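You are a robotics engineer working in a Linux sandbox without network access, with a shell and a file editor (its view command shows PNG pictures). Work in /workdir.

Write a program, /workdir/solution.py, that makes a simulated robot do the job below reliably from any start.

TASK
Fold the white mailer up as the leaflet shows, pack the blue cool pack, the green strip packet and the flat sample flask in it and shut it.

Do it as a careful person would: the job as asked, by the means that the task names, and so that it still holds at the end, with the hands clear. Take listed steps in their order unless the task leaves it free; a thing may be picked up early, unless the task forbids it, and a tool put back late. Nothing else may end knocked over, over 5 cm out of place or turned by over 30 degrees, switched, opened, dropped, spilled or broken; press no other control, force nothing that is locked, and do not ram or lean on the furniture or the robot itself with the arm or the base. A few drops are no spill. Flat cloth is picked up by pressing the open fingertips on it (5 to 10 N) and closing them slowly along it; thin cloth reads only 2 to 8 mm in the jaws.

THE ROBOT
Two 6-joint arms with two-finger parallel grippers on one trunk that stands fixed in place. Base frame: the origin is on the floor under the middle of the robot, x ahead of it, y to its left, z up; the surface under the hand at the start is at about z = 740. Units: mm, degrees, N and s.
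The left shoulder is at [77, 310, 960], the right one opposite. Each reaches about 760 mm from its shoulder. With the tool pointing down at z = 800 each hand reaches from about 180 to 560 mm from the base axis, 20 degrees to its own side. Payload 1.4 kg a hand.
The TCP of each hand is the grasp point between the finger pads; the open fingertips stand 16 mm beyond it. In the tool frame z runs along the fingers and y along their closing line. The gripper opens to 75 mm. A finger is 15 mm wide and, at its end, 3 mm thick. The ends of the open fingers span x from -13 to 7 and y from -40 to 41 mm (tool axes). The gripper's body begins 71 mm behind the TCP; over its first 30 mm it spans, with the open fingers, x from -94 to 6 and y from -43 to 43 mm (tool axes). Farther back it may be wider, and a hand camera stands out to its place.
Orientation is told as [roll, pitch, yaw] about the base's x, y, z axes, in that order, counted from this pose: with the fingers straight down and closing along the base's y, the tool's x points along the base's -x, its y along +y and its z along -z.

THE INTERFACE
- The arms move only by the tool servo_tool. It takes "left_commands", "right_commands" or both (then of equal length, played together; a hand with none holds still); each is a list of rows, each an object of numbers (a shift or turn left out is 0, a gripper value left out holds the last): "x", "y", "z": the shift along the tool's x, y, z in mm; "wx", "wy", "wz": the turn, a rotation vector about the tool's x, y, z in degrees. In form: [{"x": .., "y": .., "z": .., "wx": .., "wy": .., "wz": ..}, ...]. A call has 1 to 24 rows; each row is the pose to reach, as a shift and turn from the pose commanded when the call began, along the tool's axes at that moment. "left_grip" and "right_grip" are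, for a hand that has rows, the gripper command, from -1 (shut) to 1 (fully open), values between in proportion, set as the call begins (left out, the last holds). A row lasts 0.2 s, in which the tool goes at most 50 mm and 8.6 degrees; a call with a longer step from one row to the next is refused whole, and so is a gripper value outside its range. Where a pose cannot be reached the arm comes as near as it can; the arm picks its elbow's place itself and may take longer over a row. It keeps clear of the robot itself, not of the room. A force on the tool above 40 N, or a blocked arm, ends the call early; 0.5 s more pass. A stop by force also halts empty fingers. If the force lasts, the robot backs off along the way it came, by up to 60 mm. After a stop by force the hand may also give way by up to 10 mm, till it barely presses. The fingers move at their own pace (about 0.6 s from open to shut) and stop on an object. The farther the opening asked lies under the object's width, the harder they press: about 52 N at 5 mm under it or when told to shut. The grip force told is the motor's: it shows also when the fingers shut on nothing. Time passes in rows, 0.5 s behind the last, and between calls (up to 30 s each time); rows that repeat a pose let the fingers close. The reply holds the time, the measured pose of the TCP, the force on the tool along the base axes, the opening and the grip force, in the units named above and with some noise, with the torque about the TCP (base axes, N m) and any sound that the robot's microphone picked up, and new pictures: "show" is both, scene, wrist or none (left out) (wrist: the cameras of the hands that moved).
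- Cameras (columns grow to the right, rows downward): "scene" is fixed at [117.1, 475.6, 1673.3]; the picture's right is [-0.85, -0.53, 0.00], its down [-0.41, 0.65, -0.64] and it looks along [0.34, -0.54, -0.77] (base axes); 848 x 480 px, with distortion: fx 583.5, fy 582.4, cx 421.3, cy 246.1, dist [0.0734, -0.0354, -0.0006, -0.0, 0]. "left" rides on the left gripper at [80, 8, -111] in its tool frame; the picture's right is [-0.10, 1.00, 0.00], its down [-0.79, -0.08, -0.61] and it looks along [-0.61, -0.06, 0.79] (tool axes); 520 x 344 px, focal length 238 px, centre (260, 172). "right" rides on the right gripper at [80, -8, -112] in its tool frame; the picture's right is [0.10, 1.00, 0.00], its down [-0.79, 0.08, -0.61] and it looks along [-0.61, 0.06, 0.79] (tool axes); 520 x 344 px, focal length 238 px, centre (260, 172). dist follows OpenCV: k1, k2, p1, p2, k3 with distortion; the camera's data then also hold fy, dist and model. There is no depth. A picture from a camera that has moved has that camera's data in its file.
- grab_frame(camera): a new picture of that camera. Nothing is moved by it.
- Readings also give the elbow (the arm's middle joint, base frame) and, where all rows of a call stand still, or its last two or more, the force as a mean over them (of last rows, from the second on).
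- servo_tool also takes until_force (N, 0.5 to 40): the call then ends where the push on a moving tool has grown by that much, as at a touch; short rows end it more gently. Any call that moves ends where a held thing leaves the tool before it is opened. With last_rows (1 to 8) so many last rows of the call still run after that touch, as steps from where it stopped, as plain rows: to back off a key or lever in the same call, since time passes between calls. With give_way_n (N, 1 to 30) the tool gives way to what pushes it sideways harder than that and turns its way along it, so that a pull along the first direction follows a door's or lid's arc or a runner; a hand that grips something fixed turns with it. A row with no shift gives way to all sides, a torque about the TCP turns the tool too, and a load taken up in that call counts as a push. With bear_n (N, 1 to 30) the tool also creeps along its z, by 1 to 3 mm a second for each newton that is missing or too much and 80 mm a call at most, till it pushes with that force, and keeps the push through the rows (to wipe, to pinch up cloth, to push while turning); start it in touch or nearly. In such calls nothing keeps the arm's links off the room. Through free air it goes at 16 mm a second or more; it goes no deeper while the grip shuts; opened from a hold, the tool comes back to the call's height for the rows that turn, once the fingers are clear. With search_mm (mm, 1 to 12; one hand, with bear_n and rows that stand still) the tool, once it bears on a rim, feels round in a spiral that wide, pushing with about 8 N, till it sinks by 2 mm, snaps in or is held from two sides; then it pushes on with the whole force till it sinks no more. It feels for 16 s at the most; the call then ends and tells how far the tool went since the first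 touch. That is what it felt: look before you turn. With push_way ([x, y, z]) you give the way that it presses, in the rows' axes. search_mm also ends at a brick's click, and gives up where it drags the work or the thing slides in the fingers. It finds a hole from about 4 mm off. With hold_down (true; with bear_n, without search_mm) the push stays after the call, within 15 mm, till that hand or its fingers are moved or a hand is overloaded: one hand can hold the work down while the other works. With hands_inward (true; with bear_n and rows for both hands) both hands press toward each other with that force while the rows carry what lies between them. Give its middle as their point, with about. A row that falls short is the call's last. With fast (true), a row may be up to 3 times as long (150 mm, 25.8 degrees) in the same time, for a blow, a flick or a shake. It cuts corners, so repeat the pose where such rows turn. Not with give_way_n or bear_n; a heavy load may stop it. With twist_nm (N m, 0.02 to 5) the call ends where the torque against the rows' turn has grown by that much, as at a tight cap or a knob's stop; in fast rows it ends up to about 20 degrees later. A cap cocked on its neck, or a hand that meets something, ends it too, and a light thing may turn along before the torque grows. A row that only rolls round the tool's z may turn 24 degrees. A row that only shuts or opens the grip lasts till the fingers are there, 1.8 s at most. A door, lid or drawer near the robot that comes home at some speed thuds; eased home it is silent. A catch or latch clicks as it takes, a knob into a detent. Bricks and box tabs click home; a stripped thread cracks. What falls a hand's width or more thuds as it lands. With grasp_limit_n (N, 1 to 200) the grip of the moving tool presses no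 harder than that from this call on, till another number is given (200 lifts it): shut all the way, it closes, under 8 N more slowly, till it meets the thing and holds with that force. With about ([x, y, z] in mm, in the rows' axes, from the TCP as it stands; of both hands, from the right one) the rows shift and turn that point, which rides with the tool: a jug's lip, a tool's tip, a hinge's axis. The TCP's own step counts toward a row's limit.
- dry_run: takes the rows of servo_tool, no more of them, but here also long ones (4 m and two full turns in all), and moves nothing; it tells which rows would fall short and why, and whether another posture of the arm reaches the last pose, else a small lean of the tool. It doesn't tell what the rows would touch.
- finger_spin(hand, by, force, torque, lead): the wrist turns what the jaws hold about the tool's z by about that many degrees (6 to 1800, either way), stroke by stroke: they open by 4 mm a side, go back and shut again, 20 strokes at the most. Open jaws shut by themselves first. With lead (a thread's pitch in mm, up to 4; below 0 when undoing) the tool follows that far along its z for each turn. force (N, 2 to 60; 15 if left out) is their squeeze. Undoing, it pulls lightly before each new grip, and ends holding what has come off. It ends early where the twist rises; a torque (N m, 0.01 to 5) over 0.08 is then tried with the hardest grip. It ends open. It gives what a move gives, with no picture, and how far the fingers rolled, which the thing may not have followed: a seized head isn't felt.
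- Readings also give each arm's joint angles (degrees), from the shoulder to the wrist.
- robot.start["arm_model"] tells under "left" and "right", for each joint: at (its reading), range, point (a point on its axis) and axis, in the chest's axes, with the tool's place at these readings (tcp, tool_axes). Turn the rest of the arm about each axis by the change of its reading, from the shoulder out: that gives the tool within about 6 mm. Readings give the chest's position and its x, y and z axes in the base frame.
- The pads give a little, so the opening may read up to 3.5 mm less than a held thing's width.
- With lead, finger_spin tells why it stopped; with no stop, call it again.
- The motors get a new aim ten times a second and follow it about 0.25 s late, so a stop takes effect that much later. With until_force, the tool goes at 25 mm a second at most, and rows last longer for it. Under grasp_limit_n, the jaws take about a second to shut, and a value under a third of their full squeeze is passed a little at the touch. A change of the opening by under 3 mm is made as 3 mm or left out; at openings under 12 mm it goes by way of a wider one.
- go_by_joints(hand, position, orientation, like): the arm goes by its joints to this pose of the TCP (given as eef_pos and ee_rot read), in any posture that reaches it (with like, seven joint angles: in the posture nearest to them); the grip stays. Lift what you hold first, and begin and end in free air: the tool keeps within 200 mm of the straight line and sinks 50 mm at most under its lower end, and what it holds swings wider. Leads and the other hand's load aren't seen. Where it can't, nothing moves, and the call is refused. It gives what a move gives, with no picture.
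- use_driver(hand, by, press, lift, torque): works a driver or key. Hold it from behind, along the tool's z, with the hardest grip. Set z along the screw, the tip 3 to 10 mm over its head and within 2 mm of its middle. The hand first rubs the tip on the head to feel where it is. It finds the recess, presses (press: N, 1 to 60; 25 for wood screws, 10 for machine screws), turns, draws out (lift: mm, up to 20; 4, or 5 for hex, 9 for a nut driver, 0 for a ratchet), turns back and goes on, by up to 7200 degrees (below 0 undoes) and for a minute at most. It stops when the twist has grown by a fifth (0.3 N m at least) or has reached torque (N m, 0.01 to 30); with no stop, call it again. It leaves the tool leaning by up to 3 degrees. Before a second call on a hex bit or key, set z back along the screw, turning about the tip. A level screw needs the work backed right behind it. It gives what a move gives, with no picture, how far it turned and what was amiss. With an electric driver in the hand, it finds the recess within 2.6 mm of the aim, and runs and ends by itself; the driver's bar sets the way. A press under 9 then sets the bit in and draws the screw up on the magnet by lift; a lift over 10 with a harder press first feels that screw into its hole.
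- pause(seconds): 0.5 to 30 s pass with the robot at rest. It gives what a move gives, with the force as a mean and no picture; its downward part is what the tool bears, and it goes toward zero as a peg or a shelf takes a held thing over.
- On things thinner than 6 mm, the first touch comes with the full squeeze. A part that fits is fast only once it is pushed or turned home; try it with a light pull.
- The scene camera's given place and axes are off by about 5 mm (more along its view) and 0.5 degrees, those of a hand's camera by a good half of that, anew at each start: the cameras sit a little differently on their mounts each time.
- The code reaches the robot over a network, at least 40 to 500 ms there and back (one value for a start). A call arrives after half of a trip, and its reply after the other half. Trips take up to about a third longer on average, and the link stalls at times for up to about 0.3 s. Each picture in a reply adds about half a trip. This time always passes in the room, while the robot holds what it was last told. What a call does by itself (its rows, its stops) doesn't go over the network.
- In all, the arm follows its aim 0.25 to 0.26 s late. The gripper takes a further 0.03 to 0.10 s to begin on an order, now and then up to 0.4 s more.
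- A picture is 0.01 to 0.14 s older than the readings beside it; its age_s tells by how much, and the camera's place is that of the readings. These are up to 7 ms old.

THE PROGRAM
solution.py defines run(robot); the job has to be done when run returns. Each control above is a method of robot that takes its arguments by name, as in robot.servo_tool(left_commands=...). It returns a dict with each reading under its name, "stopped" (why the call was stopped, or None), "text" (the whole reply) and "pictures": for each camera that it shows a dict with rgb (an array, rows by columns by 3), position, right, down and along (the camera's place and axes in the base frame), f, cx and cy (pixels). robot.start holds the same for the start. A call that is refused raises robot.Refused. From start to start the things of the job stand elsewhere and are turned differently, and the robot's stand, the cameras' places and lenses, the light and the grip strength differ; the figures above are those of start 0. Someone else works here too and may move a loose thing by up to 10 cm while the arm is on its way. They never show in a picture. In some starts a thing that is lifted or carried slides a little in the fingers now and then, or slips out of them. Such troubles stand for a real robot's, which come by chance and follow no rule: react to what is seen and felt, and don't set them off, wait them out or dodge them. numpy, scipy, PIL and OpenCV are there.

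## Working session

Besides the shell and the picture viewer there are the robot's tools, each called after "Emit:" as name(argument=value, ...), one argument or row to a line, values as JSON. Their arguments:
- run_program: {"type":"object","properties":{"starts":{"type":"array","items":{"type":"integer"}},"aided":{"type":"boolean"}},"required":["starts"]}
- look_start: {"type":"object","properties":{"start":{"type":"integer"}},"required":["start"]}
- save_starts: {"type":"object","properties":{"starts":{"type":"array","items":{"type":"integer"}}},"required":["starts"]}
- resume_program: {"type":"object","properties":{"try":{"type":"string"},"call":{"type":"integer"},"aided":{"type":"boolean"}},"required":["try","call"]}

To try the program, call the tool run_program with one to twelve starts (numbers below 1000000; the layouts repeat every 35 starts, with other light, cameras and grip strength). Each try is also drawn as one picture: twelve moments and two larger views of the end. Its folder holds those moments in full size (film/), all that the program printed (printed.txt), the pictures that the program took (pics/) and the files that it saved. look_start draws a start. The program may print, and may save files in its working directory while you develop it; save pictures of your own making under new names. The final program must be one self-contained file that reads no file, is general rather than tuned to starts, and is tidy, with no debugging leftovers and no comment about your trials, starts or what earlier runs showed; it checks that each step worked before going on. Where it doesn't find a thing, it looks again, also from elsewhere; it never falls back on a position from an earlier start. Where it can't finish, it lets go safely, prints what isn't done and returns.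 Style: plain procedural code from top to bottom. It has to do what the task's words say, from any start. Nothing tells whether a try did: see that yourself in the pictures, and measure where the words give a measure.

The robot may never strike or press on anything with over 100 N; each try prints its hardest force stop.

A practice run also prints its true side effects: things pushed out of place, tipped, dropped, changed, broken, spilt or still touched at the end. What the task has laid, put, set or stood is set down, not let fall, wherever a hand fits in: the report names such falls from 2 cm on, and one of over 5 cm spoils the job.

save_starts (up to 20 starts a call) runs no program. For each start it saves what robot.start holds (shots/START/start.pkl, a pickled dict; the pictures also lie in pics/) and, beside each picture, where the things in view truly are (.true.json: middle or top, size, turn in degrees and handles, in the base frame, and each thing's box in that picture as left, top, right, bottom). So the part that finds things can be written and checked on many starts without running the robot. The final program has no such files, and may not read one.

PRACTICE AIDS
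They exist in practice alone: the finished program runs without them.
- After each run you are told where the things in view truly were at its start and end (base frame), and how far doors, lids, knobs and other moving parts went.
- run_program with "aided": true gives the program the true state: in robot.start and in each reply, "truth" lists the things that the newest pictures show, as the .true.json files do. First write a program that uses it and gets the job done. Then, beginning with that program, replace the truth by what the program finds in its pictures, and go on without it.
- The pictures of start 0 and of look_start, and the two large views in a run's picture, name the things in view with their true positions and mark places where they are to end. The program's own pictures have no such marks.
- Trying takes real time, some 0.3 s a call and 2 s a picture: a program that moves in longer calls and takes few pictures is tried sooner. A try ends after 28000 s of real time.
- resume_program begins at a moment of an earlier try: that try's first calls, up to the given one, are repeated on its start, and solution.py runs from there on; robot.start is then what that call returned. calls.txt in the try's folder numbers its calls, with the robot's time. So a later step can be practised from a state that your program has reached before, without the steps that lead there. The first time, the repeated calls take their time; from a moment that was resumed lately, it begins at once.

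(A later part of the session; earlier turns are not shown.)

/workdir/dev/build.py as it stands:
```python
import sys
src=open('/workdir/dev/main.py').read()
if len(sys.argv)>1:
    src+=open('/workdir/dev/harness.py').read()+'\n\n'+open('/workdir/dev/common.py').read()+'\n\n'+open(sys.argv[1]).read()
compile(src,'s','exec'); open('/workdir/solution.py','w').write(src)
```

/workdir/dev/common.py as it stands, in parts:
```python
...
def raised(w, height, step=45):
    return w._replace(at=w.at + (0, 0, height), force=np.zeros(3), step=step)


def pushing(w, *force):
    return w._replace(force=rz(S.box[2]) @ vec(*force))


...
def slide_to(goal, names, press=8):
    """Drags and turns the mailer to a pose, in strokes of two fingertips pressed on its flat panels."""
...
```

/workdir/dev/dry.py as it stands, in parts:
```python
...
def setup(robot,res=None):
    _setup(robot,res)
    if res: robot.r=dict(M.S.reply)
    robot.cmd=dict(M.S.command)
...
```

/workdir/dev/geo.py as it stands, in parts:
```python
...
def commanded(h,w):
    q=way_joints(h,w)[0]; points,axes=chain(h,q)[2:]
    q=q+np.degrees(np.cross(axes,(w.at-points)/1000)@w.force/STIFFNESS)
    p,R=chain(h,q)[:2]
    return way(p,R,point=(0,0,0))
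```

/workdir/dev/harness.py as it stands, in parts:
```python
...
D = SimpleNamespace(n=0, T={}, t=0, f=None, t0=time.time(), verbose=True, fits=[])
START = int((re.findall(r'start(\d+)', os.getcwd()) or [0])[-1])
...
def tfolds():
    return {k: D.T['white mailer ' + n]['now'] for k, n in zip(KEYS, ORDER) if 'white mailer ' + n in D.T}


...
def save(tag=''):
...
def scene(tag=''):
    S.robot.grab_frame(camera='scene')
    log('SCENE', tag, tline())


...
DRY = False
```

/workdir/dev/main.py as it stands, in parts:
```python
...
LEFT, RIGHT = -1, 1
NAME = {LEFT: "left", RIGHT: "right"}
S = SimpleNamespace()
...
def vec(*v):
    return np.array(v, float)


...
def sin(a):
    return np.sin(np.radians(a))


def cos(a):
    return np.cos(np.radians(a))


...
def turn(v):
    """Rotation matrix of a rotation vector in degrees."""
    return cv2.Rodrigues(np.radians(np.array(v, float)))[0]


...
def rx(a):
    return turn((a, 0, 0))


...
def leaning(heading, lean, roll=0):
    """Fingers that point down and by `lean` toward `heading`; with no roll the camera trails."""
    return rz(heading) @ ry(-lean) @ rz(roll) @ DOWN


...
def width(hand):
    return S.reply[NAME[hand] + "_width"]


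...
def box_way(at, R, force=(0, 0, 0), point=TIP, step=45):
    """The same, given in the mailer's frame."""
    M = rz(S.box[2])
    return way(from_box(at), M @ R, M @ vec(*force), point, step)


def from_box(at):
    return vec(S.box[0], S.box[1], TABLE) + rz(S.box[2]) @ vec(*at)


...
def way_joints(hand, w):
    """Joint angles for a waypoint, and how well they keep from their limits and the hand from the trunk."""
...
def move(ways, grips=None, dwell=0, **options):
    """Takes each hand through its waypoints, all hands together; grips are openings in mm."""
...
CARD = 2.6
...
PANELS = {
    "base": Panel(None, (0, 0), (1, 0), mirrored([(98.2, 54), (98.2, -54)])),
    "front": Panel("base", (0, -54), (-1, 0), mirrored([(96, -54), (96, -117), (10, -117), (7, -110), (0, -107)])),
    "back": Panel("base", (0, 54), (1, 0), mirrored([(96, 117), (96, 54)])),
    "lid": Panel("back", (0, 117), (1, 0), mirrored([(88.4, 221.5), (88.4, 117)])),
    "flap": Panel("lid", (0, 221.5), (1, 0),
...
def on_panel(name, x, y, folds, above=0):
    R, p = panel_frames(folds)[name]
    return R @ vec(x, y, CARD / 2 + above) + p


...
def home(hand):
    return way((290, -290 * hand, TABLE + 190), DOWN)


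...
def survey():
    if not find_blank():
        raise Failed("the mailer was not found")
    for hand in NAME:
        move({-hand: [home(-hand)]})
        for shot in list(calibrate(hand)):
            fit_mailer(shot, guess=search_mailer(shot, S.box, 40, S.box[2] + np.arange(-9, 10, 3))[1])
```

```bash
cd /workdir/dev; cat > x4.py <<'E'
def pad_of(R, heading, opening):
    """The tip of the finger whose pad faces a heading."""
    return vec(0, -opening / 2 * np.sign(R[:, 1] @ (cos(heading), sin(heading), 0)), 16)


def prise(hand, name, x, y, heading, roll, hold, top, along, across):
    R, axis = leaning(heading, 10, roll), vec(*PANELS[name].axis, 0)
    pad, inward = pad_of(R, heading, 30), vec(cos(heading), sin(heading), 0)
    land = box_way(vec(x, y, 0) - 9 * inward, R, point=pad, step=12)
    lift = lambda t, n, p: box_way(on_panel(name, x, y, {name: t}) - (0, 0, 2), R, turn(axis * t) @ (inward * n + (0, 0, p)), pad, step=12)
    move({-hand: [raised(hold, 60, 70), raised(hold, 12)], hand: [raised(land, 60, 70), raised(land, 12)]}, {-hand: 0, hand: 30})
    move({-hand: [pushing(hold, *(-inward * along * .3 + (0, 0, -13)))], hand: [pushing(land, 0, 0, -3)]})
    move({hand: [lift(0, 4, -4)]})
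    move({hand: [lift(0, along, -3)]})
    for ts in ((4, 8), (14, 20), (28, 36), (top,)):
        move({hand: [lift(t, along, across * min(1, t / 14)) for t in ts]})
    move({hand: [lift(top * .8, 0, 0)._replace(step=30), raised(lift(top * .8, 0, 0), 40)], -hand: [raised(hold, 0), raised(hold, 60)]})


def self_prise(hand, name, x, y, heading, roll, top, along, across, press):
    axis, inward = vec(*PANELS[name].axis, 0), vec(cos(heading), sin(heading), 0)
    R = leaning(heading, 2, roll)
    heel = pad_of(R, heading + 180, 75)
    foot = vec(x, y, CARD) + inward * 71
    down = box_way(foot, R, point=heel, step=12)
    move({hand: [raised(down, 60, 70), raised(down, 12)]}, {hand: 75})
    move({hand: [pushing(down, 0, 0, -press)]}, dwell=1)
    move({}, {hand: 0}, dwell=5, grasp_limit_n=along)
    heel = pad_of(R, heading + 180, width(hand))
    for ts in ((5, 10), (16, 22), (30, top)):
        move({hand: [box_way(foot, turn(axis * (t * .9 + 2)) @ R, (0, 0, -press), heel, step=12) for t in ts]})
    move({hand: [raised(S.aim[hand], 0), raised(S.aim[hand], 70)]}, {hand: 75}, grasp_limit_n=200)


def run(robot):
    setup(robot)
    D.verbose = False
    survey()
    S.edge = 230
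    move({h: [home(h)] for h in NAME})
    slide_to(vec(415, 5, -42), list(PANELS))
    if DRY: S.box = vec(415, 5, -42)
    save('slid')
    D.verbose = True
    if START == 27:
        prise(RIGHT, 'front', 25, -117, 90, -90, box_way((12, -18, CARD), leaning(-30, 42, 70), step=12), 45, 13, 4.5)
    else:
        move({LEFT: [home(LEFT)]})
        self_prise(RIGHT, 'front', 25, -117, 90, -90, 40, 9, 4.5, 18)
    scene()
    save('front1')
    if not DRY and tfolds()['front'] < 6: return
    press = box_way((-20, -98, CARD), leaning(90, 15, -90), step=12)
    land = box_way((-105, 244, 0), leaning(0, 50, 90), step=12)
    move({RIGHT: [raised(press, 50), raised(press, 25), pushing(press, 0, 0, -9)], LEFT: [raised(land, 80)._replace(at=from_box((-160, 244, 80)))]}, {RIGHT: 0, LEFT: 0})
    scene()
    save('tilted')
E
python build.py x4.py && python dry.py
```

```text
call 6 {'left': (5, 5, array([ 42.,  -0., 141.,   4.,  91.,   1.]))} gap (999,)
sim time 46.5 calls 37
```

Emit:
run_program(
  starts=[27,62],
  aided=true,
)

```text
start 27: the program ran to its end; ended at 43 s after 39 calls; force stops 0; side effects: none; picture: runs/021_start27/film.png
truly, at the start (base frame, mm): white mailer middle [361.0, 37.0, 741.0], turned -91.0 degrees; blue cool pack middle [421.0, 439.0, 748.0], turned 39.0 degrees; white mailer inside top [365.0, 37.0, 743.0], turned -91.0 degrees; green strip packet middle [592.0, 240.0, 748.0], turned -155.0 degrees; flat sample flask middle [461.0, -242.0, 750.0], turned 96.0 degrees; white mailer left inner wall middle [364.0, 236.0, 741.0], turned to 0.0 degrees (shut 90.0, open 0.0); white mailer right outer wall middle [359.0, -93.0, 741.0], turned to -0.0 degrees (shut 90.0, open 0.0); white mailer right front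 ear middle [275.0, -80.0, 741.0], turned to -0.0 degrees (shut 90.0, open 0.0); white mailer right wall top middle [359.0, -128.0, 741.0], turned to 0.0 degrees (shut 90.0, open 0.0); white mailer left wall top middle [363.0, 202.0, 741.0], turned to 0.0 degrees (shut 90.0, open 0.0); white mailer right inner wall middle [358.0, -162.0, 741.0], turned to 0.0 degrees (shut 90.0, open 0.0); white mailer left outer wall middle [363.0, 167.0, 741.0], turned to -0.0 degrees (shut 90.0, open 0.0); white mailer right back ear middle [443.0, -83.0, 741.0], turned to 0.0 degrees (shut 90.0, open 0.0); white mailer front wall middle [276.0, 38.0, 741.0], turned to 0.0 degrees (shut 90.0, open 0.0); white mailer left front ear middle [278.0, 157.0, 741.0], turned to -0.0 degrees (shut 90.0, open 0.0); white mailer left back ear middle [447.0, 155.0, 741.0], turned to 0.0 degrees (shut 90.0, open 0.0)
truly, at the end (base frame, mm): white mailer middle [411.0, -5.0, 742.0], turned -42.0 degrees; blue cool pack middle [421.0, 439.0, 748.0], turned 39.0 degrees; white mailer inside top [414.0, -2.0, 743.0], turned -42.0 degrees; green strip packet middle [585.0, 263.0, 748.0], turned 172.0 degrees; flat sample flask middle [489.0, -257.0, 750.0], turned 63.0 degrees; white mailer front wall middle [354.0, -68.0, 742.0], turned to 0.6 degrees (shut 90.0, open 0.0); white mailer back wall middle [469.0, 58.0, 742.0], turned to 0.0 degrees (shut 90.0, open 0.0); white mailer right front ear middle [442.0, -147.0, 742.0], turned to 0.2 degrees (shut 90.0, open 0.0); white mailer left outer wall middle [315.0, 82.0, 742.0], turned to 0.1 degrees (shut 90.0, open 0.0); white mailer left front ear middle [267.0, 13.0, 742.0], turned to 0.0 degrees (shut 90.0, open 0.0); white mailer right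 outer wall middle [507.0, -93.0, 742.0], turned to 0.1 degrees (shut 90.0, open 0.0); white mailer left back ear middle [380.0, 137.0, 742.0], turned to 0.0 degrees (shut 90.0, open 0.0); white mailer right back ear middle [556.0, -23.0, 742.0], turned to 0.0 degrees (shut 90.0, open 0.0); white mailer left wall top middle [289.0, 106.0, 742.0], turned to -0.0 degrees (shut 90.0, open 0.0); white mailer right wall top middle [533.0, -116.0, 742.0], turned to -0.0 degrees (shut 90.0, open 0.0); white mailer lid middle [525.0, 120.0, 742.0], turned to -0.0 degrees (shut 90.0, open 0.0)
truly, parts that move: white mailer left inner wall turns from 90 (shut) to 0 (open) degrees: 0 at the start, 0 to 0 on the way, 0 at the end; white mailer right outer wall turns from 90 (shut) to 0 (open) degrees: -0 at the start, -0 to 0.1 on the way, 0.1 at the end; white mailer right front ear turns from 90 (shut) to 0 (open) degrees: -0 at the start, -0 to 0.2 on the way, 0.2 at the end; white mailer right wall top turns from 90 (shut) to 0 (open) degrees: 0 at the start, 0 to 0 on the way, -0 at the end; white mailer left wall top turns from 90 (shut) to 0 (open) degrees: 0 at the start, 0 to 0 on the way, -0 at the end; white mailer right inner wall turns from 90 (shut) to 0 (open) degrees: 0 at the start, 0 to 0 on the way, 0 at the end; white mailer left outer wall turns from 90 (shut) to 0 (open) degrees: -0 at the start, -0 to 0.1 on the way, 0.1 at the end; white mailer right back ear turns from 90 (shut) to 0 (open) degrees: 0 at the start, 0 to 0 on the way, 0 at the end

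start 62: the program ran to its end; ended at 59 s after 43 calls; force stops 1, the hardest at 68 N; side effects: kit box front is still touched; picture: runs/021_start62/film.png
truly, at the start (base frame, mm): white mailer middle [361.0, 37.0, 741.0], turned -91.0 degrees; blue cool pack middle [421.0, 439.0, 748.0], turned 39.0 degrees; white mailer inside top [365.0, 37.0, 743.0], turned -91.0 degrees; green strip packet middle [592.0, 240.0, 748.0], turned -155.0 degrees; flat sample flask middle [461.0, -242.0, 750.0], turned 96.0 degrees; white mailer right front ear middle [275.0, -80.0, 741.0], turned to -0.0 degrees (shut 90.0, open 0.0); white mailer front wall middle [276.0, 38.0, 741.0], turned to 0.0 degrees (shut 90.0, open 0.0); white mailer right outer wall middle [359.0, -93.0, 741.0], turned to -0.0 degrees (shut 90.0, open 0.0); white mailer right wall top middle [359.0, -128.0, 741.0], turned to 0.0 degrees (shut 90.0, open 0.0); white mailer right inner wall middle [358.0, -162.0, 741.0], turned to 0.0 degrees (shut 90.0, open 0.0); white mailer left inner wall middle [364.0, 236.0, 741.0], turned to 0.0 degrees (shut 90.0, open 0.0); white mailer left wall top middle [363.0, 202.0, 741.0], turned to 0.0 degrees (shut 90.0, open 0.0); white mailer left outer wall middle [363.0, 167.0, 741.0], turned to -0.0 degrees (shut 90.0, open 0.0); white mailer left front ear middle [278.0, 157.0, 741.0], turned to -0.0 degrees (shut 90.0, open 0.0); white mailer right back ear middle [443.0, -83.0, 741.0], turned to 0.0 degrees (shut 90.0, open 0.0); white mailer back wall middle [447.0, 36.0, 741.0], turned to -0.0 degrees (shut 90.0, open 0.0)
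truly, at the end (base frame, mm): white mailer middle [429.0, -2.0, 743.0], turned -43.0 degrees; blue cool pack middle [421.0, 439.0, 748.0], turned 39.0 degrees; white mailer inside top [432.0, 1.0, 745.0], turned -43.0 degrees; green strip packet middle [588.0, 273.0, 748.0], turned 164.0 degrees; white mailer front wall middle [371.0, -64.0, 742.0], turned to 2.7 degrees (shut 90.0, open 0.0); white mailer right front ear middle [458.0, -144.0, 742.0], turned to 0.0 degrees (shut 90.0, open 0.0); white mailer left front ear middle [285.0, 19.0, 742.0], turned to 0.0 degrees (shut 90.0, open 0.0); white mailer right outer wall middle [524.0, -91.0, 743.0], turned to 0.4 degrees (shut 90.0, open 0.0); white mailer right wall top middle [549.0, -115.0, 744.0], turned to -0.0 degrees (shut 90.0, open 0.0); white mailer left outer wall middle [334.0, 87.0, 743.0], turned to 0.3 degrees (shut 90.0, open 0.0); white mailer back wall middle [488.0, 61.0, 745.0], turned to -0.8 degrees (shut 90.0, open 0.0); white mailer right inner wall middle [574.0, -138.0, 744.0], turned to 0.0 degrees (shut 90.0, open 0.0); white mailer right back ear middle [573.0, -22.0, 745.0], turned to 0.0 degrees (shut 90.0, open 0.0); white mailer left wall top middle [309.0, 111.0, 743.0], turned to -0.0 degrees (shut 90.0, open 0.0); white mailer left back ear middle [400.0, 141.0, 745.0], turned to 0.1 degrees (shut 90.0, open 0.0); white mailer left inner wall middle [284.0, 135.0, 744.0], turned to 0.0 degrees (shut 90.0, open 0.0)
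truly, parts that move: white mailer right front ear turns from 90 (shut) to 0 (open) degrees: -0 at the start, -0 to -0 on the way, 0 at the end; white mailer front wall turns from 90 (shut) to 0 (open) degrees: 0 at the start, 0 to 23.5 on the way, 2.7 at the end; white mailer right outer wall turns from 90 (shut) to 0 (open) degrees: -0 at the start, -0 to 0.4 on the way, 0.4 at the end; white mailer right wall top turns from 90 (shut) to 0 (open) degrees: 0 at the start, 0 to 0 on the way, -0 at the end; white mailer right inner wall turns from 90 (shut) to 0 (open) degrees: 0 at the start, 0 to 0 on the way, 0 at the end; white mailer left inner wall turns from 90 (shut) to 0 (open) degrees: 0 at the start, 0 to 0 on the way, 0 at the end; white mailer left wall top turns from 90 (shut) to 0 (open) degrees: 0 at the start, 0 to 0 on the way, -0 at the end; white mailer left outer wall turns from 90 (shut) to 0 (open) degrees: -0 at the start, -0 to 0.3 on the way, 0.3 at the end
```

```bash
cd /workdir/runs; for s in 27 62; do echo == $s; sed -n '/slid/,$p' 021_start$s/log.txt | cut -c1-190; done
```

```text
== 27
[29 32s] SAVE slid real 57s box 407 -5 -44 
[30 34s] L aim[ 12 -18  15] tip[ 12 -18  17] F[1 1 0] w0 R aim[  25 -111   15] tip[  24 -112   13] F[1 0 1] w30 | box 407 -5 -44 
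[31 36s] L aim[ 12 -18   3] tip[  0 -28   0] F[-2  6 16] w0 R aim[  25 -111    3] tip[  22 -117    1] F[ 0 -1  5] w30 | box 406 -8 -45 
[32 37s] R aim[  25 -102    2] tip[  23 -105    1] F[ 0 -4  1] w30 | box 406 -9 -45 
[33 38s] R aim[  25 -102    2] tip[ 25 -96   4] F[  0 -11  -1] w31 | box 409 -5 -44 
[34 39s] R aim[  25 -102   11] tip[45 10 80] F[1 1 0] w30 | box 412 -2 -43 
[35 40s] R aim[ 25 -98  23] tip[42  9 86] F[ 0 -1  0] w30 | box 412 -3 -43 
[36 41s] R aim[ 25 -90  39] tip[39  4 87] F[ 0 -1 -1] w30 | box 412 -3 -43 
[37 42s] R aim[ 25 -84  46] tip[39  1 89] F[-1 -1  0] w30 | box 412 -3 -43 
[38 43s] L aim[ 12 -18  63] tip[ 12 -22  66] F[ 1  0 -1] w0 R aim[ 25 -90  79] tip[ 23 -90  77] F[-1  0  1] w30 | box 411 -5 -42 
[39 43s] SCENE  box 411 -5 -42 
[39 43s] SAVE front1 real 83s box 411 -5 -42 
== 62
[34 41s] SAVE slid real 72s box 430 -5 -44 
[35 44s] L aim[-291  118  190] tip[-290  118  190] F[1 1 0] w0 | box 430 -5 -44 
[36 46s] R aim[ 25 -83  13] tip[ 24 -82  14] F[ 1 -1  1] w75 | box 430 -5 -44 
[37 48s] R aim[ 25 -83   1] tip[ 21 -95  -1] F[ 0 -2 24] w75 | box 430 -5 -44 
[38 54s] R aim[ 25 -83   1] tip[ 21 -91  -2] F[ 0 -2 24] w62 | box 429 -5 -44 
[39 55s] R aim[ 25 -77   7] tip[ 22 -88   6] F[ 0 -2 21] w62 | box 429 -5 -44 F=12
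[40 56s] R aim[ 25 -75  13] tip[ 22 -85  13] F[ 0 -1 21] w62 | box 429 -5 -44 F=24
[41 57s] R aim[ 25 -71  21] tip[ 17 -95  20] F[1 2 4] w60 | box 428 -4 -43 F=4 STOP stopped in row 3 (right hand): the force on the tool passed its limit at 68 N (t
[42 59s] R aim[ 17 -95  90] tip[ 17 -99  23] F[ 1 -1  5] w75 | box 429 -2 -43 tilt2 F=3 right hand out of reach, approached as far as the arm can: row 1 (row 1: joint 4 at its en
[43 59s] SCENE  box 429 -2 -43 tilt2 F=3
[43 59s] SAVE front1 real 107s box 429 -2 -43 tilt2 F=3
```

```bash
cd /workdir/dev
cat > g4.py <<'E'
from geo import *
from main import *
def pad_of(R, heading, opening):
    return vec(0, -opening / 2 * np.sign(R[:, 1] @ (cos(heading), sin(heading), 0)), 16)
def tst(hand,name,x,y,heading,tops=(0,30,45,60)):
  axis, inward = vec(*PANELS[name].axis, 0), vec(cos(heading), sin(heading), 0)
  for roll in (90,-90):
    R = leaning(heading, 3, roll); heel=pad_of(R,heading+180,65)
    print('LR'[hand>0],name,roll,[(round(way_joints(hand,w)[1]),round(way_joints(hand,commanded(hand,w))[1])) for t in tops for w in [box_way(vec(x,y,CARD)+inward*68,turn(axis*t)@R,(0,0,-18),heel)]])
for box in ((415,5,-42),(350,5,-42),(420,5,-90),(350,5,-90)):
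  S.box=vec(*box); print(box)
  tst(LEFT,'front',-30,-117,90)
  tst(LEFT,('inner',LEFT),-227.5,0,0); tst(RIGHT,('inner',RIGHT),227.5,0,180)
E
python g4.py
```

```text
(415, 5, -42)
L front 90 [(-51, -52), (-58, -60), (-49, -52), (-36, -40)]
L front -90 [(27, 23), (29, 32), (23, 26), (13, 15)]
L ('inner', -1) 90 [(7, -2), (24, 25), (4, 18), (-19, -1)]
L ('inner', -1) -90 [(4, -5), (15, 14), (5, 18), (-18, -1)]
R ('inner', 1) 90 [(-30, -30), (-38, -36), (-41, -37), (-42, -38)]
R ('inner', 1) -90 [(-19, 0), (6, 8), (14, 18), (19, 23)]
(350, 5, -42)
L front 90 [(-43, -43), (-58, -56), (-57, -60), (-44, -48)]
L front -90 [(6, 2), (21, 18), (28, 27), (32, 35)]
L ('inner', -1) 90 [(-1, -10), (4, 4), (10, 15), (-5, 12)]
L ('inner', -1) -90 [(-8, -6), (-6, -6), (0, 3), (-6, 10)]
R ('inner', 1) 90 [(-32, -33), (-43, -40), (-47, -44), (-52, -48)]
R ('inner', 1) -90 [(11, 13), (32, 36), (38, 42), (31, 40)]
(420, 5, -90)
L front 90 [(-11, -11), (0, -3), (-8, 2), (-37, -25)]
L front -90 [(43, 33), (7, 16), (-24, -13), (-36, -24)]
L ('inner', -1) 90 [(48, 46), (27, 34), (10, 20), (-22, -8)]
L ('inner', -1) -90 [(-45, -45), (-28, -30), (-17, -21), (-4, -9)]
R ('inner', 1) 90 [(-44, -44), (-27, -29), (-16, -19), (-4, -8)]
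R ('inner', 1) -90 [(48, 46), (26, 32), (7, 17), (-26, -12)]
(350, 5, -90)
L front 90 [(-20, -20), (-6, -8), (2, -1), (-13, 0)]
L front -90 [(20, 12), (22, 30), (0, 12), (-33, -18)]
L ('inner', -1) 90 [(29, 24), (29, 27), (20, 29), (-1, 14)]
L ('inner', -1) -90 [(-41, -41), (-21, -23), (-10, -13), (2, -3)]
R ('inner', 1) 90 [(-39, -39), (-20, -22), (-9, -12), (2, -2)]
R ('inner', 1) -90 [(29, 23), (29, 27), (18, 28), (-3, 12)]
```

```bash
cd /workdir/dev; cat > x4.py <<'E'
def pad_of(R, heading, opening):
    """The tip of the finger whose pad faces a heading."""
    return vec(0, -opening / 2 * np.sign(R[:, 1] @ (cos(heading), sin(heading), 0)), 16)


def prise(hand, name, x, y, heading, roll, top, squeeze=9, press=17):
    """Lifts a flat panel: one fingertip stands behind its hinge, the other grips its edge, and the hand tips over."""
    axis, inward = vec(*PANELS[name].axis, 0), vec(cos(heading), sin(heading), 0)
    R = leaning(heading, 3, roll)
    foot = vec(x, y, CARD) + inward * 69
    down = box_way(foot, R, point=pad_of(R, heading + 180, 75), step=12)
    move({hand: [raised(down, 60, 70), raised(down, 12)]}, {hand: 75})
    move({hand: [pushing(down, 0, 0, -press)]})
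    move({}, {hand: 0}, grasp_limit_n=squeeze)
    heel = pad_of(R, heading + 180, width(hand))
    for ts in ((7, 14, 21), (28, 35), (top,)):
        move({hand: [box_way(foot, turn(axis * t) @ R, (0, 0, -press), heel, step=12) for t in ts]})
    move({hand: [raised(S.aim[hand], 0)]}, {hand: 75}, grasp_limit_n=200)
    move({hand: [box_way(foot + (0, 0, 70), turn(axis * top * .7) @ R, point=heel)]})


def sweep_back(t, rs):
    T = (3, 45, 70, 90, 110, 125, 155)
    r = np.interp(t, T, (190, 190, *rs, 55))
    x = np.interp(t, T, (-60, -60, -55, -50, -40, -30, -30))
    R = leaning(np.interp(t, T, (0, 0, -10, -25, -30, -30, -30)), np.interp(t, T, (55, 50, 45, 40, 35, 30, 30)), 90)
    at = on_panel('back', x, 54 + r, {'back': t}, -np.interp(t, (30, 90), (22, 6)))
    return box_way(at, R, rx(t) @ vec(0, 0, np.interp(t, (3, 15, 150), (0, 290, 400)) / r), step=30)


def sweep_front(t):
    at = on_panel('front', 15, -54 - np.interp(t, (20, 60), (54, 50)), {'front': t}, -4)
    return box_way(at, leaning(100, np.interp(t, (20, 90, 150), (52, 50, 35)), -90), rx(-t) @ vec(0, 0, np.interp(t, (20, 45, 150), (0, 5.5, 7.5))), step=15)


def run(robot):
    setup(robot)
    D.verbose = False
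    survey()
    S.edge = 230
    move({h: [home(h)] for h in NAME})
    slide_to(vec(415, 5, -42), list(PANELS))
    if DRY: S.box = vec(415, 5, -42)
    save('slid')
    D.verbose = True
    rs = [(185, 150, 110, 80), (190, 190, 150, 100)][START // 35 % 2]
    move({RIGHT: [home(RIGHT)]})
    prise(LEFT, 'front', -30, -117, 90, -90, 48)
    save('front1')
    if not DRY and tfolds()['front'] < 6: return
    press = box_way((20, -100, CARD), leaning(90, 15, -90), step=12)
    under = box_way((-60, 244, 22), leaning(0, 55, 90))
    beside = box_way((-135, 244, 30), leaning(0, 55, 90))
    move({LEFT: [raised(S.aim[LEFT], 40), raised(beside, 70, 70), beside]}, {LEFT: 0})
    move({RIGHT: [raised(press, 70, 70), raised(press, 30), pushing(press, 0, 0, -9)]}, {RIGHT: 0})
    scene()
    move({LEFT: [under]})
    hold = box_way((-30, -5, CARD), leaning(90, 38, 90), step=12)
    move({RIGHT: [raised(press, 0), raised(press, 50, 30), raised(hold, 50), raised(hold, 15), pushing(hold, 0, 0, -13)]})
    scene()
    save('under')
    for ts in ((20, 30, 45), (58, 70, 80, 90), (100, 110, 118)):
        move({LEFT: [sweep_back(t, rs) for t in ts]})
    scene()
    move({LEFT: [pushing(sweep_back(120, rs), 0, -2, -5)]})
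    move({RIGHT: [raised(hold, 0), box_way((-10, -90, 85), leaning(90, 42, 70)), box_way((80, -150, 90), leaning(90, 15, 60))]})
    for ts in ((130, 140), (150,), (158,)):
        move({LEFT: [pushing(sweep_back(t, rs), 0, -1, -6.5) for t in ts]})
    scene()
    move({LEFT: [pushing(sweep_back(t, rs), 0, 0, -3) for t in (140, 120)] + [raised(sweep_back(t, rs), 0) for t in (100, 80)] + [box_way((-220, 100, 150), leaning(0, 30, 90))]})
    scene()
    save('back2')
    hold = box_way((-50, 0, CARD), leaning(0, 30, 0), step=12)
    land = box_way((15, -128, 0), sweep_front(20).R if False else leaning(100, 52, -90), step=12)
    move({LEFT: [box_way((-220, -40, 120), leaning(0, 30, 0), step=70), raised(hold, 80), raised(hold, 12)], RIGHT: [raised(land, 70, 70), raised(land, 12)]})
    move({LEFT: [pushing(hold, 0, 0, -14)], RIGHT: [raised(land, 3)]})
    for ts in ((20,), (30, 45, 60), (75, 90), (105, 120)):
        move({RIGHT: [sweep_front(t) for t in ts]})
    scene()
    move({RIGHT: [pushing(sweep_front(122), 0, 3, -7)]})
    move({LEFT: [raised(hold, 0), box_way((-110, 0, 100), leaning(0, 30, 0))]})
    for ts in ((132, 142), (150,), (158,)):
        move({RIGHT: [pushing(sweep_front(t), 0, 1, -8) for t in ts]})
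    move({RIGHT: [pushing(sweep_front(t), 0, 0, -3) for t in (140, 120)] + [raised(sweep_front(t), 0) for t in (100, 80)] + [box_way((15, -150, 90), leaning(100, 30, -90))]})
    scene()
    save('front2')
E
python build.py x4.py && python dry.py
```

```text
call 6 {'left': (5, 5, array([ 42.,  -0., 141.,   4.,  91.,   1.]))} gap (999,)
call 46 {} gap (17, 1, 'cam')
call 53 {'right': (6, 11, array([ 13.,  28., 154., -43.,  56.,  58.]))} gap (999,)
sim time 90.10000000000001 calls 66
```

Emit:
run_program(
  starts=[27,62],
  aided=true,
)

```text
start 27: the program ran to its end; ended at 51 s after 38 calls; force stops 0; side effects: none; picture: runs/022_start27/film.png
truly, at the start (base frame, mm): white mailer middle [361.0, 37.0, 741.0], turned -91.0 degrees; blue cool pack middle [421.0, 439.0, 748.0], turned 39.0 degrees; white mailer inside top [365.0, 37.0, 743.0], turned -91.0 degrees; green strip packet middle [592.0, 240.0, 748.0], turned -155.0 degrees; flat sample flask middle [461.0, -242.0, 750.0], turned 96.0 degrees; white mailer left inner wall middle [364.0, 236.0, 741.0], turned to 0.0 degrees (shut 90.0, open 0.0); white mailer right outer wall middle [359.0, -93.0, 741.0], turned to -0.0 degrees (shut 90.0, open 0.0); white mailer right front ear middle [275.0, -80.0, 741.0], turned to -0.0 degrees (shut 90.0, open 0.0); white mailer right wall top middle [359.0, -128.0, 741.0], turned to 0.0 degrees (shut 90.0, open 0.0); white mailer left wall top middle [363.0, 202.0, 741.0], turned to 0.0 degrees (shut 90.0, open 0.0); white mailer right inner wall middle [358.0, -162.0, 741.0], turned to 0.0 degrees (shut 90.0, open 0.0); white mailer left outer wall middle [363.0, 167.0, 741.0], turned to -0.0 degrees (shut 90.0, open 0.0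); white mailer right back ear middle [443.0, -83.0, 741.0], turned to 0.0 degrees (shut 90.0, open 0.0); white mailer front wall middle [276.0, 38.0, 741.0], turned to 0.0 degrees (shut 90.0, open 0.0); white mailer left front ear middle [278.0, 157.0, 741.0], turned to -0.0 degrees (shut 90.0, open 0.0); white mailer left back ear middle [447.0, 155.0, 741.0], turned to 0.0 degrees (shut 90.0, open 0.0)
truly, at the end (base frame, mm): white mailer middle [407.0, -6.0, 742.0], turned -44.0 degrees; blue cool pack middle [421.0, 439.0, 748.0], turned 39.0 degrees; white mailer inside top [410.0, -3.0, 743.0], turned -44.0 degrees; green strip packet middle [586.0, 260.0, 748.0], turned 177.0 degrees; flat sample flask middle [492.0, -256.0, 750.0], turned 58.0 degrees; white mailer front wall middle [347.0, -67.0, 744.0], turned to 4.3 degrees (shut 90.0, open 0.0); white mailer left front ear middle [263.0, 17.0, 744.0], turned to 0.0 degrees (shut 90.0, open 0.0); white mailer left outer wall middle [314.0, 85.0, 742.0], turned to 0.0 degrees (shut 90.0, open 0.0); white mailer right front ear middle [433.0, -149.0, 744.0], turned to 0.2 degrees (shut 90.0, open 0.0); white mailer left wall top middle [289.0, 109.0, 742.0], turned to -0.0 degrees (shut 90.0, open 0.0); white mailer back wall middle [467.0, 56.0, 742.0], turned to 0.0 degrees (shut 90.0, open 0.0); white mailer right outer wall middle [500.0, -97.0, 742.0], turned to 0.0 degrees (shut 90.0, open 0.0); white mailer left back ear middle [381.0, 137.0, 742.0], turned to 0.0 degrees (shut 90.0, open 0.0); white mailer left inner wall middle [265.0, 133.0, 742.0], turned to 0.0 degrees (shut 90.0, open 0.0); white mailer right wall top middle [525.0, -121.0, 742.0], turned to -0.0 degrees (shut 90.0, open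 0.0); white mailer right back ear middle [551.0, -29.0, 742.0], turned to 0.0 degrees (shut 90.0, open 0.0)
truly, parts that move: white mailer left inner wall turns from 90 (shut) to 0 (open) degrees: 0 at the start, 0 to 0 on the way, 0 at the end; white mailer right outer wall turns from 90 (shut) to 0 (open) degrees: -0 at the start, -0 to 0.1 on the way, 0 at the end; white mailer right front ear turns from 90 (shut) to 0 (open) degrees: -0 at the start, -0 to 0.2 on the way, 0.2 at the end; white mailer right wall top turns from 90 (shut) to 0 (open) degrees: 0 at the start, 0 to 0 on the way, -0 at the end; white mailer left wall top turns from 90 (shut) to 0 (open) degrees: 0 at the start, 0 to 0 on the way, -0 at the end; white mailer right inner wall turns from 90 (shut) to 0 (open) degrees: 0 at the start, 0 to 0 on the way, 0 at the end; white mailer left outer wall turns from 90 (shut) to 0 (open) degrees: -0 at the start, -0 to 0.1 on the way, 0 at the end; white mailer right back ear turns from 90 (shut) to 0 (open) degrees: 0 at the start, 0 to 0 on the way, 0 at the end

start 62: the program ran to its end; ended at 102 s after 70 calls; force stops 0; side effects: none; picture: runs/022_start62/film.png
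truly, at the start (base frame, mm): white mailer middle [361.0, 37.0, 741.0], turned -91.0 degrees; blue cool pack middle [421.0, 439.0, 748.0], turned 39.0 degrees; white mailer inside top [365.0, 37.0, 743.0], turned -91.0 degrees; green strip packet middle [592.0, 240.0, 748.0], turned -155.0 degrees; flat sample flask middle [461.0, -242.0, 750.0], turned 96.0 degrees; white mailer right front ear middle [275.0, -80.0, 741.0], turned to -0.0 degrees (shut 90.0, open 0.0); white mailer front wall middle [276.0, 38.0, 741.0], turned to 0.0 degrees (shut 90.0, open 0.0); white mailer right outer wall middle [359.0, -93.0, 741.0], turned to -0.0 degrees (shut 90.0, open 0.0); white mailer right wall top middle [359.0, -128.0, 741.0], turned to 0.0 degrees (shut 90.0, open 0.0); white mailer right inner wall middle [358.0, -162.0, 741.0], turned to 0.0 degrees (shut 90.0, open 0.0); white mailer left inner wall middle [364.0, 236.0, 741.0], turned to 0.0 degrees (shut 90.0, open 0.0); white mailer left wall top middle [363.0, 202.0, 741.0], turned to 0.0 degrees (shut 90.0, open 0.0); white mailer left outer wall middle [363.0, 167.0, 741.0], turned to -0.0 degrees (shut 90.0, open 0.0); white mailer left front ear middle [278.0, 157.0, 741.0], turned to -0.0 degrees (shut 90.0, open 0.0); white mailer right back ear middle [443.0, -83.0, 741.0], turned to 0.0 degrees (shut 90.0, open 0.0); white mailer back wall middle [447.0, 36.0, 741.0], turned to -0.0 degrees (shut 90.0, open 0.0)
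truly, at the end (base frame, mm): white mailer middle [426.0, 11.0, 742.0], turned -44.0 degrees; blue cool pack middle [421.0, 439.0, 748.0], turned 39.0 degrees; white mailer inside top [429.0, 14.0, 743.0], turned -44.0 degrees; green strip packet middle [591.0, 273.0, 748.0], turned 165.0 degrees; flat sample flask middle [492.0, -254.0, 750.0], turned 58.0 degrees; white mailer left outer wall middle [333.0, 102.0, 742.0], turned to 0.0 degrees (shut 90.0, open 0.0); white mailer left front ear middle [283.0, 35.0, 745.0], turned to 0.0 degrees (shut 90.0, open 0.0); white mailer left wall top middle [308.0, 127.0, 742.0], turned to -0.0 degrees (shut 90.0, open 0.0); white mailer left inner wall middle [284.0, 151.0, 742.0], turned to 0.0 degrees (shut 90.0, open 0.0); white mailer front wall middle [367.0, -49.0, 746.0], turned to 7.5 degrees (shut 90.0, open 0.0); white mailer left back ear middle [400.0, 155.0, 742.0], turned to 0.0 degrees (shut 90.0, open 0.0); white mailer right front ear middle [452.0, -132.0, 745.0], turned to 0.1 degrees (shut 90.0, open 0.0); white mailer back wall middle [486.0, 73.0, 742.0], turned to -0.1 degrees (shut 90.0, open 0.0); white mailer left lid wing middle [466.0, 210.0, 742.0], turned to 0.0 degrees (shut 90.0, open 0.0); white mailer right outer wall middle [519.0, -79.0, 742.0], turned to 0.0 degrees (shut 90.0, open 0.0); white mailer lid middle [545.0, 133.0, 742.0], turned to 0.0 degrees (shut 90.0, open 0.0)
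truly, parts that move: white mailer right front ear turns from 90 (shut) to 0 (open) degrees: -0 at the start, -0 to 0.1 on the way, 0.1 at the end; white mailer front wall turns from 90 (shut) to 0 (open) degrees: 0 at the start, 0 to 22.1 on the way, 7.5 at the end; white mailer right outer wall turns from 90 (shut) to 0 (open) degrees: -0 at the start, -0 to 0.3 on the way, 0 at the end; white mailer right wall top turns from 90 (shut) to 0 (open) degrees: 0 at the start, 0 to 0 on the way, -0 at the end; white mailer right inner wall turns from 90 (shut) to 0 (open) degrees: 0 at the start, 0 to 0 on the way, -0 at the end; white mailer left inner wall turns from 90 (shut) to 0 (open) degrees: 0 at the start, 0 to 0 on the way, 0 at the end; white mailer left wall top turns from 90 (shut) to 0 (open) degrees: 0 at the start, 0 to 0 on the way, -0 at the end; white mailer left outer wall turns from 90 (shut) to 0 (open) degrees: -0 at the start, -0 to 0.2 on the way, 0 at the end
```

```bash
cd /workdir/runs; for s in 27 62; do echo == $s; sed -n '/slid/,$p' 022_start$s/log.txt | cut -c1-170; done
```

```text
== 27
[29 32s] SAVE slid real 71s box 407 -6 -44 
[30 34s] R aim[ 115 -294  190] tip[ 116 -294  191] F[1 1 0] w0 | box 407 -6 -44 
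[31 36s] L aim[-30 -85  13] tip[-29 -88  13] F[1 0 0] w75 | box 407 -6 -44 
[32 37s] L aim[-30 -85   1] tip[-34 -90  -1] F[ 1  2 22] w75 | box 407 -6 -44 
[33 43s] L aim[-30 -85   1] tip[-34 -90  -1] F[ 0 -2 19] w67 | box 406 -7 -44 
[34 45s] L aim[-30 -80  13] tip[-35 -82   9] F[-1 -1 17] w52 | box 406 -7 -44 F=4
[35 48s] L aim[-30 -76  20] tip[-34 -66   1] F[ 4  3 13] w1 | box 403 -9 -44 F=4
[36 48s] L aim[-30 -72  26] tip[-35 -65   1] F[ 1  0 11] w1 | box 403 -9 -44 F=4
[37 50s] L aim[-30 -72  26] tip[-34 -80  33] F[ 1 -1  2] w75 | box 406 -6 -44 F=4
[38 51s] L aim[-30 -77  90] tip[-31 -77  88] F[1 1 0] w75 | box 407 -6 -44 F=4
[38 51s] SAVE front1 real 124s box 407 -6 -44 F=4
== 62
[29 35s] SAVE slid real 77s box 409 -6 -44 
[30 38s] R aim[ 114 -296  190] tip[ 117 -299  188] F[1 1 1] w0 | box 409 -6 -44 
[31 40s] L aim[-30 -85  13] tip[-27 -91  18] F[1 1 1] w75 | box 409 -6 -44 
[32 42s] L aim[-30 -85   1] tip[-33 -93   0] F[ 3 -2 23] w75 | box 409 -6 -44 
[33 47s] L aim[-30 -85   1] tip[-33 -92   0] F[ 1 -2 21] w65 | box 407 -8 -44 
[34 48s] L aim[-30 -79  13] tip[-34 -88  11] F[ 2 -2 20] w64 | box 407 -8 -44 F=22
[35 50s] L aim[-30 -75  20] tip[-34 -79  14] F[ 1 -1 16] w47 | box 408 -7 -44 F=9
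[36 52s] L aim[-30 -71  26] tip[-35 -67   5] F[ 0  0 10] w12 | box 407 -8 -44 F=9
[37 53s] L aim[-30 -71  26] tip[-34 -80  33] F[-1 -2  3] w74 | box 409 -4 -44 F=9
[38 54s] L aim[-30 -76  89] tip[-30 -76  90] F[-1  0  0] w75 | box 412 -2 -44 F=9
[38 54s] SAVE front1 real 128s box 412 -2 -44 F=9
[39 57s] L aim[-135  244   30] tip[-136  242   29] F[-2  0  1] w0 | box 412 -2 -44 F=9
[40 60s] R aim[  20 -100    3] tip[  17 -121   -2] F[ 2 -4 16] w0 | box 412 -2 -44 F=8
[41 60s] SCENE  box 412 -2 -44 F=8
[42 61s] L aim[-60 244  22] tip[-58 245  24] F[-2 -1  2] w0 | box 412 -2 -44 F=8
[43 66s] R aim[-30  -5   3] tip[-29 -16   0] F[ -3 -10  25] w0 | box 419 3 -45 F=8
[44 66s] SCENE  box 419 3 -45 F=8
[44 66s] SAVE under real 154s box 419 3 -45 F=8
[45 68s] L aim[-60 201 123] tip[-58 196 127] F[ 1  2 -1] w0 | box 420 3 -45 F=8
[46 70s] L aim[-50  60 191] tip[-51  48 191] F[-2 -2  1] w0 | box 420 3 -45 F=8
[47 72s] L aim[-35   1 113] tip[-45 -13 107] F[-1  0  1] w0 | box 420 3 -45 F=8
[48 72s] SCENE  box 420 3 -45 F=8
[49 74s] L aim[-33   1 105] tip[-51  -9  86] F[0 0 1] w0 | box 420 3 -45 F=8
[50 76s] R aim[  80 -150   90] tip[  82 -151   89] F[-1 -1  0] w0 | box 421 4 -45 F=8
[51 77s] L aim[-30  -2  56] tip[-56  -5  31] F[0 0 1] w0 | box 421 4 -45 F=8
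[52 78s] L aim[-30   3  38] tip[-58   0  13] F[-1  1  0] w0 | box 421 4 -45 F=8
[53 79s] L aim[-30   5  27] tip[-59   3   3] F[-2  0  3] w0 | box 421 4 -45 F=8
[54 79s] SCENE  box 421 4 -45 F=8
[55 82s] L aim[-220  100  150] tip[-219   97  149] F[1 1 0] w0 | box 421 4 -45 F=8
[56 82s] SCENE  box 421 4 -45 F=8
[56 82s] SAVE back2 real 200s box 421 4 -45 F=8
[57 85s] L aim[-50   0  15] tip[-48  -3  16] F[ 1 -1  0] w0 R aim[  15 -128   12] tip[  16 -127   11] F[ 0 -1  0] w0 | box 421 4 -45 F=8
[58 87s] L aim[-50   0   3] tip[-57  -3   3] F[-4  0 24] w0 R aim[  15 -128    3] tip[  15 -126    3] F[-1  0  1] w0 | box 421 4 -45 F=8
[59 88s] R aim[  15 -106   16] tip[  15 -105   17] F[ 1  0 -2] w0 | box 421 4 -45 F=8
[60 90s] R aim[ 15 -82  43] tip[ 25 -52  78] F[ 0 -1  0] w0 | box 421 4 -45 F=8
[61 91s] R aim[ 15 -58  51] tip[ 26 -29  83] F[ 0 -1  0] w0 | box 421 4 -45 F=8
[62 93s] R aim[ 15 -32  47] tip[ 23 -15  57] F[-1 -1  1] w0 | box 421 4 -45 F=8
[63 93s] SCENE  box 421 4 -45 F=8
[64 94s] R aim[ 15 -31  46] tip[ 16 -40  27] F[0 0 0] w0 | box 421 4 -45 F=8
[65 96s] L aim[-110    0  100] tip[-108    0  101] F[2 0 0] w0 | box 421 4 -45 F=8
[66 97s] R aim[ 15 -17  35] tip[ 11 -47   4] F[ 0 -1  2] w0 | box 422 6 -45 F=7
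[67 98s] R aim[ 15 -13  30] tip[ 11 -41   3] F[-1 -2  2] w0 | box 424 8 -45 F=7
[68 99s] R aim[15 -9 24] tip[ 12 -32   3] F[ 1 -1  3] w0 | box 427 12 -44 F=7
[69 101s] R aim[  15 -150   90] tip[  14 -151   90] F[ 0  1 -1] w0 | box 426 11 -44 F=8
[70 101s] SCENE  box 426 11 -44 F=8
[70 101s] SAVE front2 real 248s box 426 11 -44 F=8
```

```bash
cd /workdir/dev; python - <<'E'
s=open('x4.py').read()
s=s.replace('''def prise(hand, name, x, y, heading, roll, top, squeeze=9, press=17):''','''def landing(w, height=60):
    """From above down to a waypoint, whose force comes only after the touch."""
    return [raised(w, height, 70), raised(w, 10, 30), raised(w, -1, 12), w._replace(step=20)]


def prise(hand, name, x, y, heading, roll, top, squeeze=9, press=17):''')
s=s.replace('''    down = box_way(foot, R, point=pad_of(R, heading + 180, 75), step=12)
    move({hand: [raised(down, 60, 70), raised(down, 12)]}, {hand: 75})
    move({hand: [pushing(down, 0, 0, -press)]})
''','''    move({hand: landing(box_way(foot, R, (0, 0, -press), pad_of(R, heading + 180, 75)))}, {hand: 75})
''')
s=s.replace("for ts in ((7, 14, 21), (28, 35), (top,)):","for ts in ((5, 10), (15,), (20,), (25,), (top,)):")
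s=s.replace("move({hand: [raised(S.aim[hand], 0)]}, {hand: 75}, grasp_limit_n=200)\n    move({hand: [box_way(foot + (0, 0, 70), turn(axis * top * .7) @ R, point=heel)]})",
 "move({hand: [raised(S.aim[hand], 0), raised(S.aim[hand], 60)]}, {hand: 75}, grasp_limit_n=200)")
a=s.index("    prise(LEFT, 'front'"); b=s.index("    under = box_way(")
s=s[:a]+'''    prise(LEFT, 'front', -30, -117, 90, -90, 32, *[(12, 20), (15, 22)][START // 35 % 2])
    save('front1')
    if not DRY and tfolds()['front'] < 2: return
    R = leaning(90, 55, -90)
    pad = pad_of(R, 90, 25)
    move({LEFT: landing(box_way((0, -22, CARD), leaning(-30, 42, 70), (0, 0, -13))), RIGHT: landing(box_way((25, -126, 1), R, (0, 0, -2), pad))}, {LEFT: 0, RIGHT: 25})
    move({RIGHT: [box_way((25, -114, 1), R, (0, 2, -3), pad, 12)]})
    move({RIGHT: [box_way((25, -102, 1), R, (0, 4, -1), pad, 12)]})
    for ts in ((15, 30), (42, 55)):
        move({RIGHT: [box_way(on_panel('front', 25, -102, {'front': t}, -2), R, rx(-t) @ vec(0, 1, 5), pad, 15) for t in ts]})
    move({RIGHT: [box_way((25, -105, 25), R, point=pad), box_way((25, -140, 45), R, point=pad), box_way((25, -140, 80), leaning(90, 30, -90))], LEFT: [raised(S.aim[LEFT], 0), raised(S.aim[LEFT], 80)]})
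    save('front2a')
    press = box_way((20, -98, CARD), leaning(90, 15, -90), step=12)
'''+s[b:]
s=s.replace("move({RIGHT: [raised(press, 70, 70), raised(press, 30), pushing(press, 0, 0, -9)]}, {RIGHT: 0})","move({RIGHT: landing(pushing(press, 0, 0, -7))}, {RIGHT: 0})")
s=s.replace("raised(press, 50, 30), raised(hold, 50), raised(hold, 15), pushing(hold, 0, 0, -13)]})","raised(press, 50, 30)] + landing(pushing(hold, 0, 0, -13), 50)})")
s=s.replace('''raised(hold, 80), raised(hold, 12)], RIGHT: [raised(land, 70, 70), raised(land, 12)]})
    move({LEFT: [pushing(hold, 0, 0, -14)], RIGHT: [raised(land, 3)]})''','''*landing(pushing(hold, 0, 0, -14), 80)], RIGHT: landing(raised(land, 3))})''')
s=s.replace("    save('under')\n","    save('under')\n    if not DRY and tfolds()['back'] < 3: return\n")
open('x4.py','w').write(s)
E
python build.py x4.py && python dry.py
```

```text
call 6 {'left': (5, 5, array([ 42.,  -0., 141.,   4.,  91.,   1.]))} gap (999,)
call 40 {'right': (4, 2, array([ 12.,  25., 161., -55.,  61.,  68.]))} gap (999,)
call 52 {} gap (18, 1, 'cam')
call 59 {'right': (6, 11, array([ 13.,  29., 154., -44.,  56.,  58.]))} gap (999,)
sim time 96.20000000000002 calls 71
```

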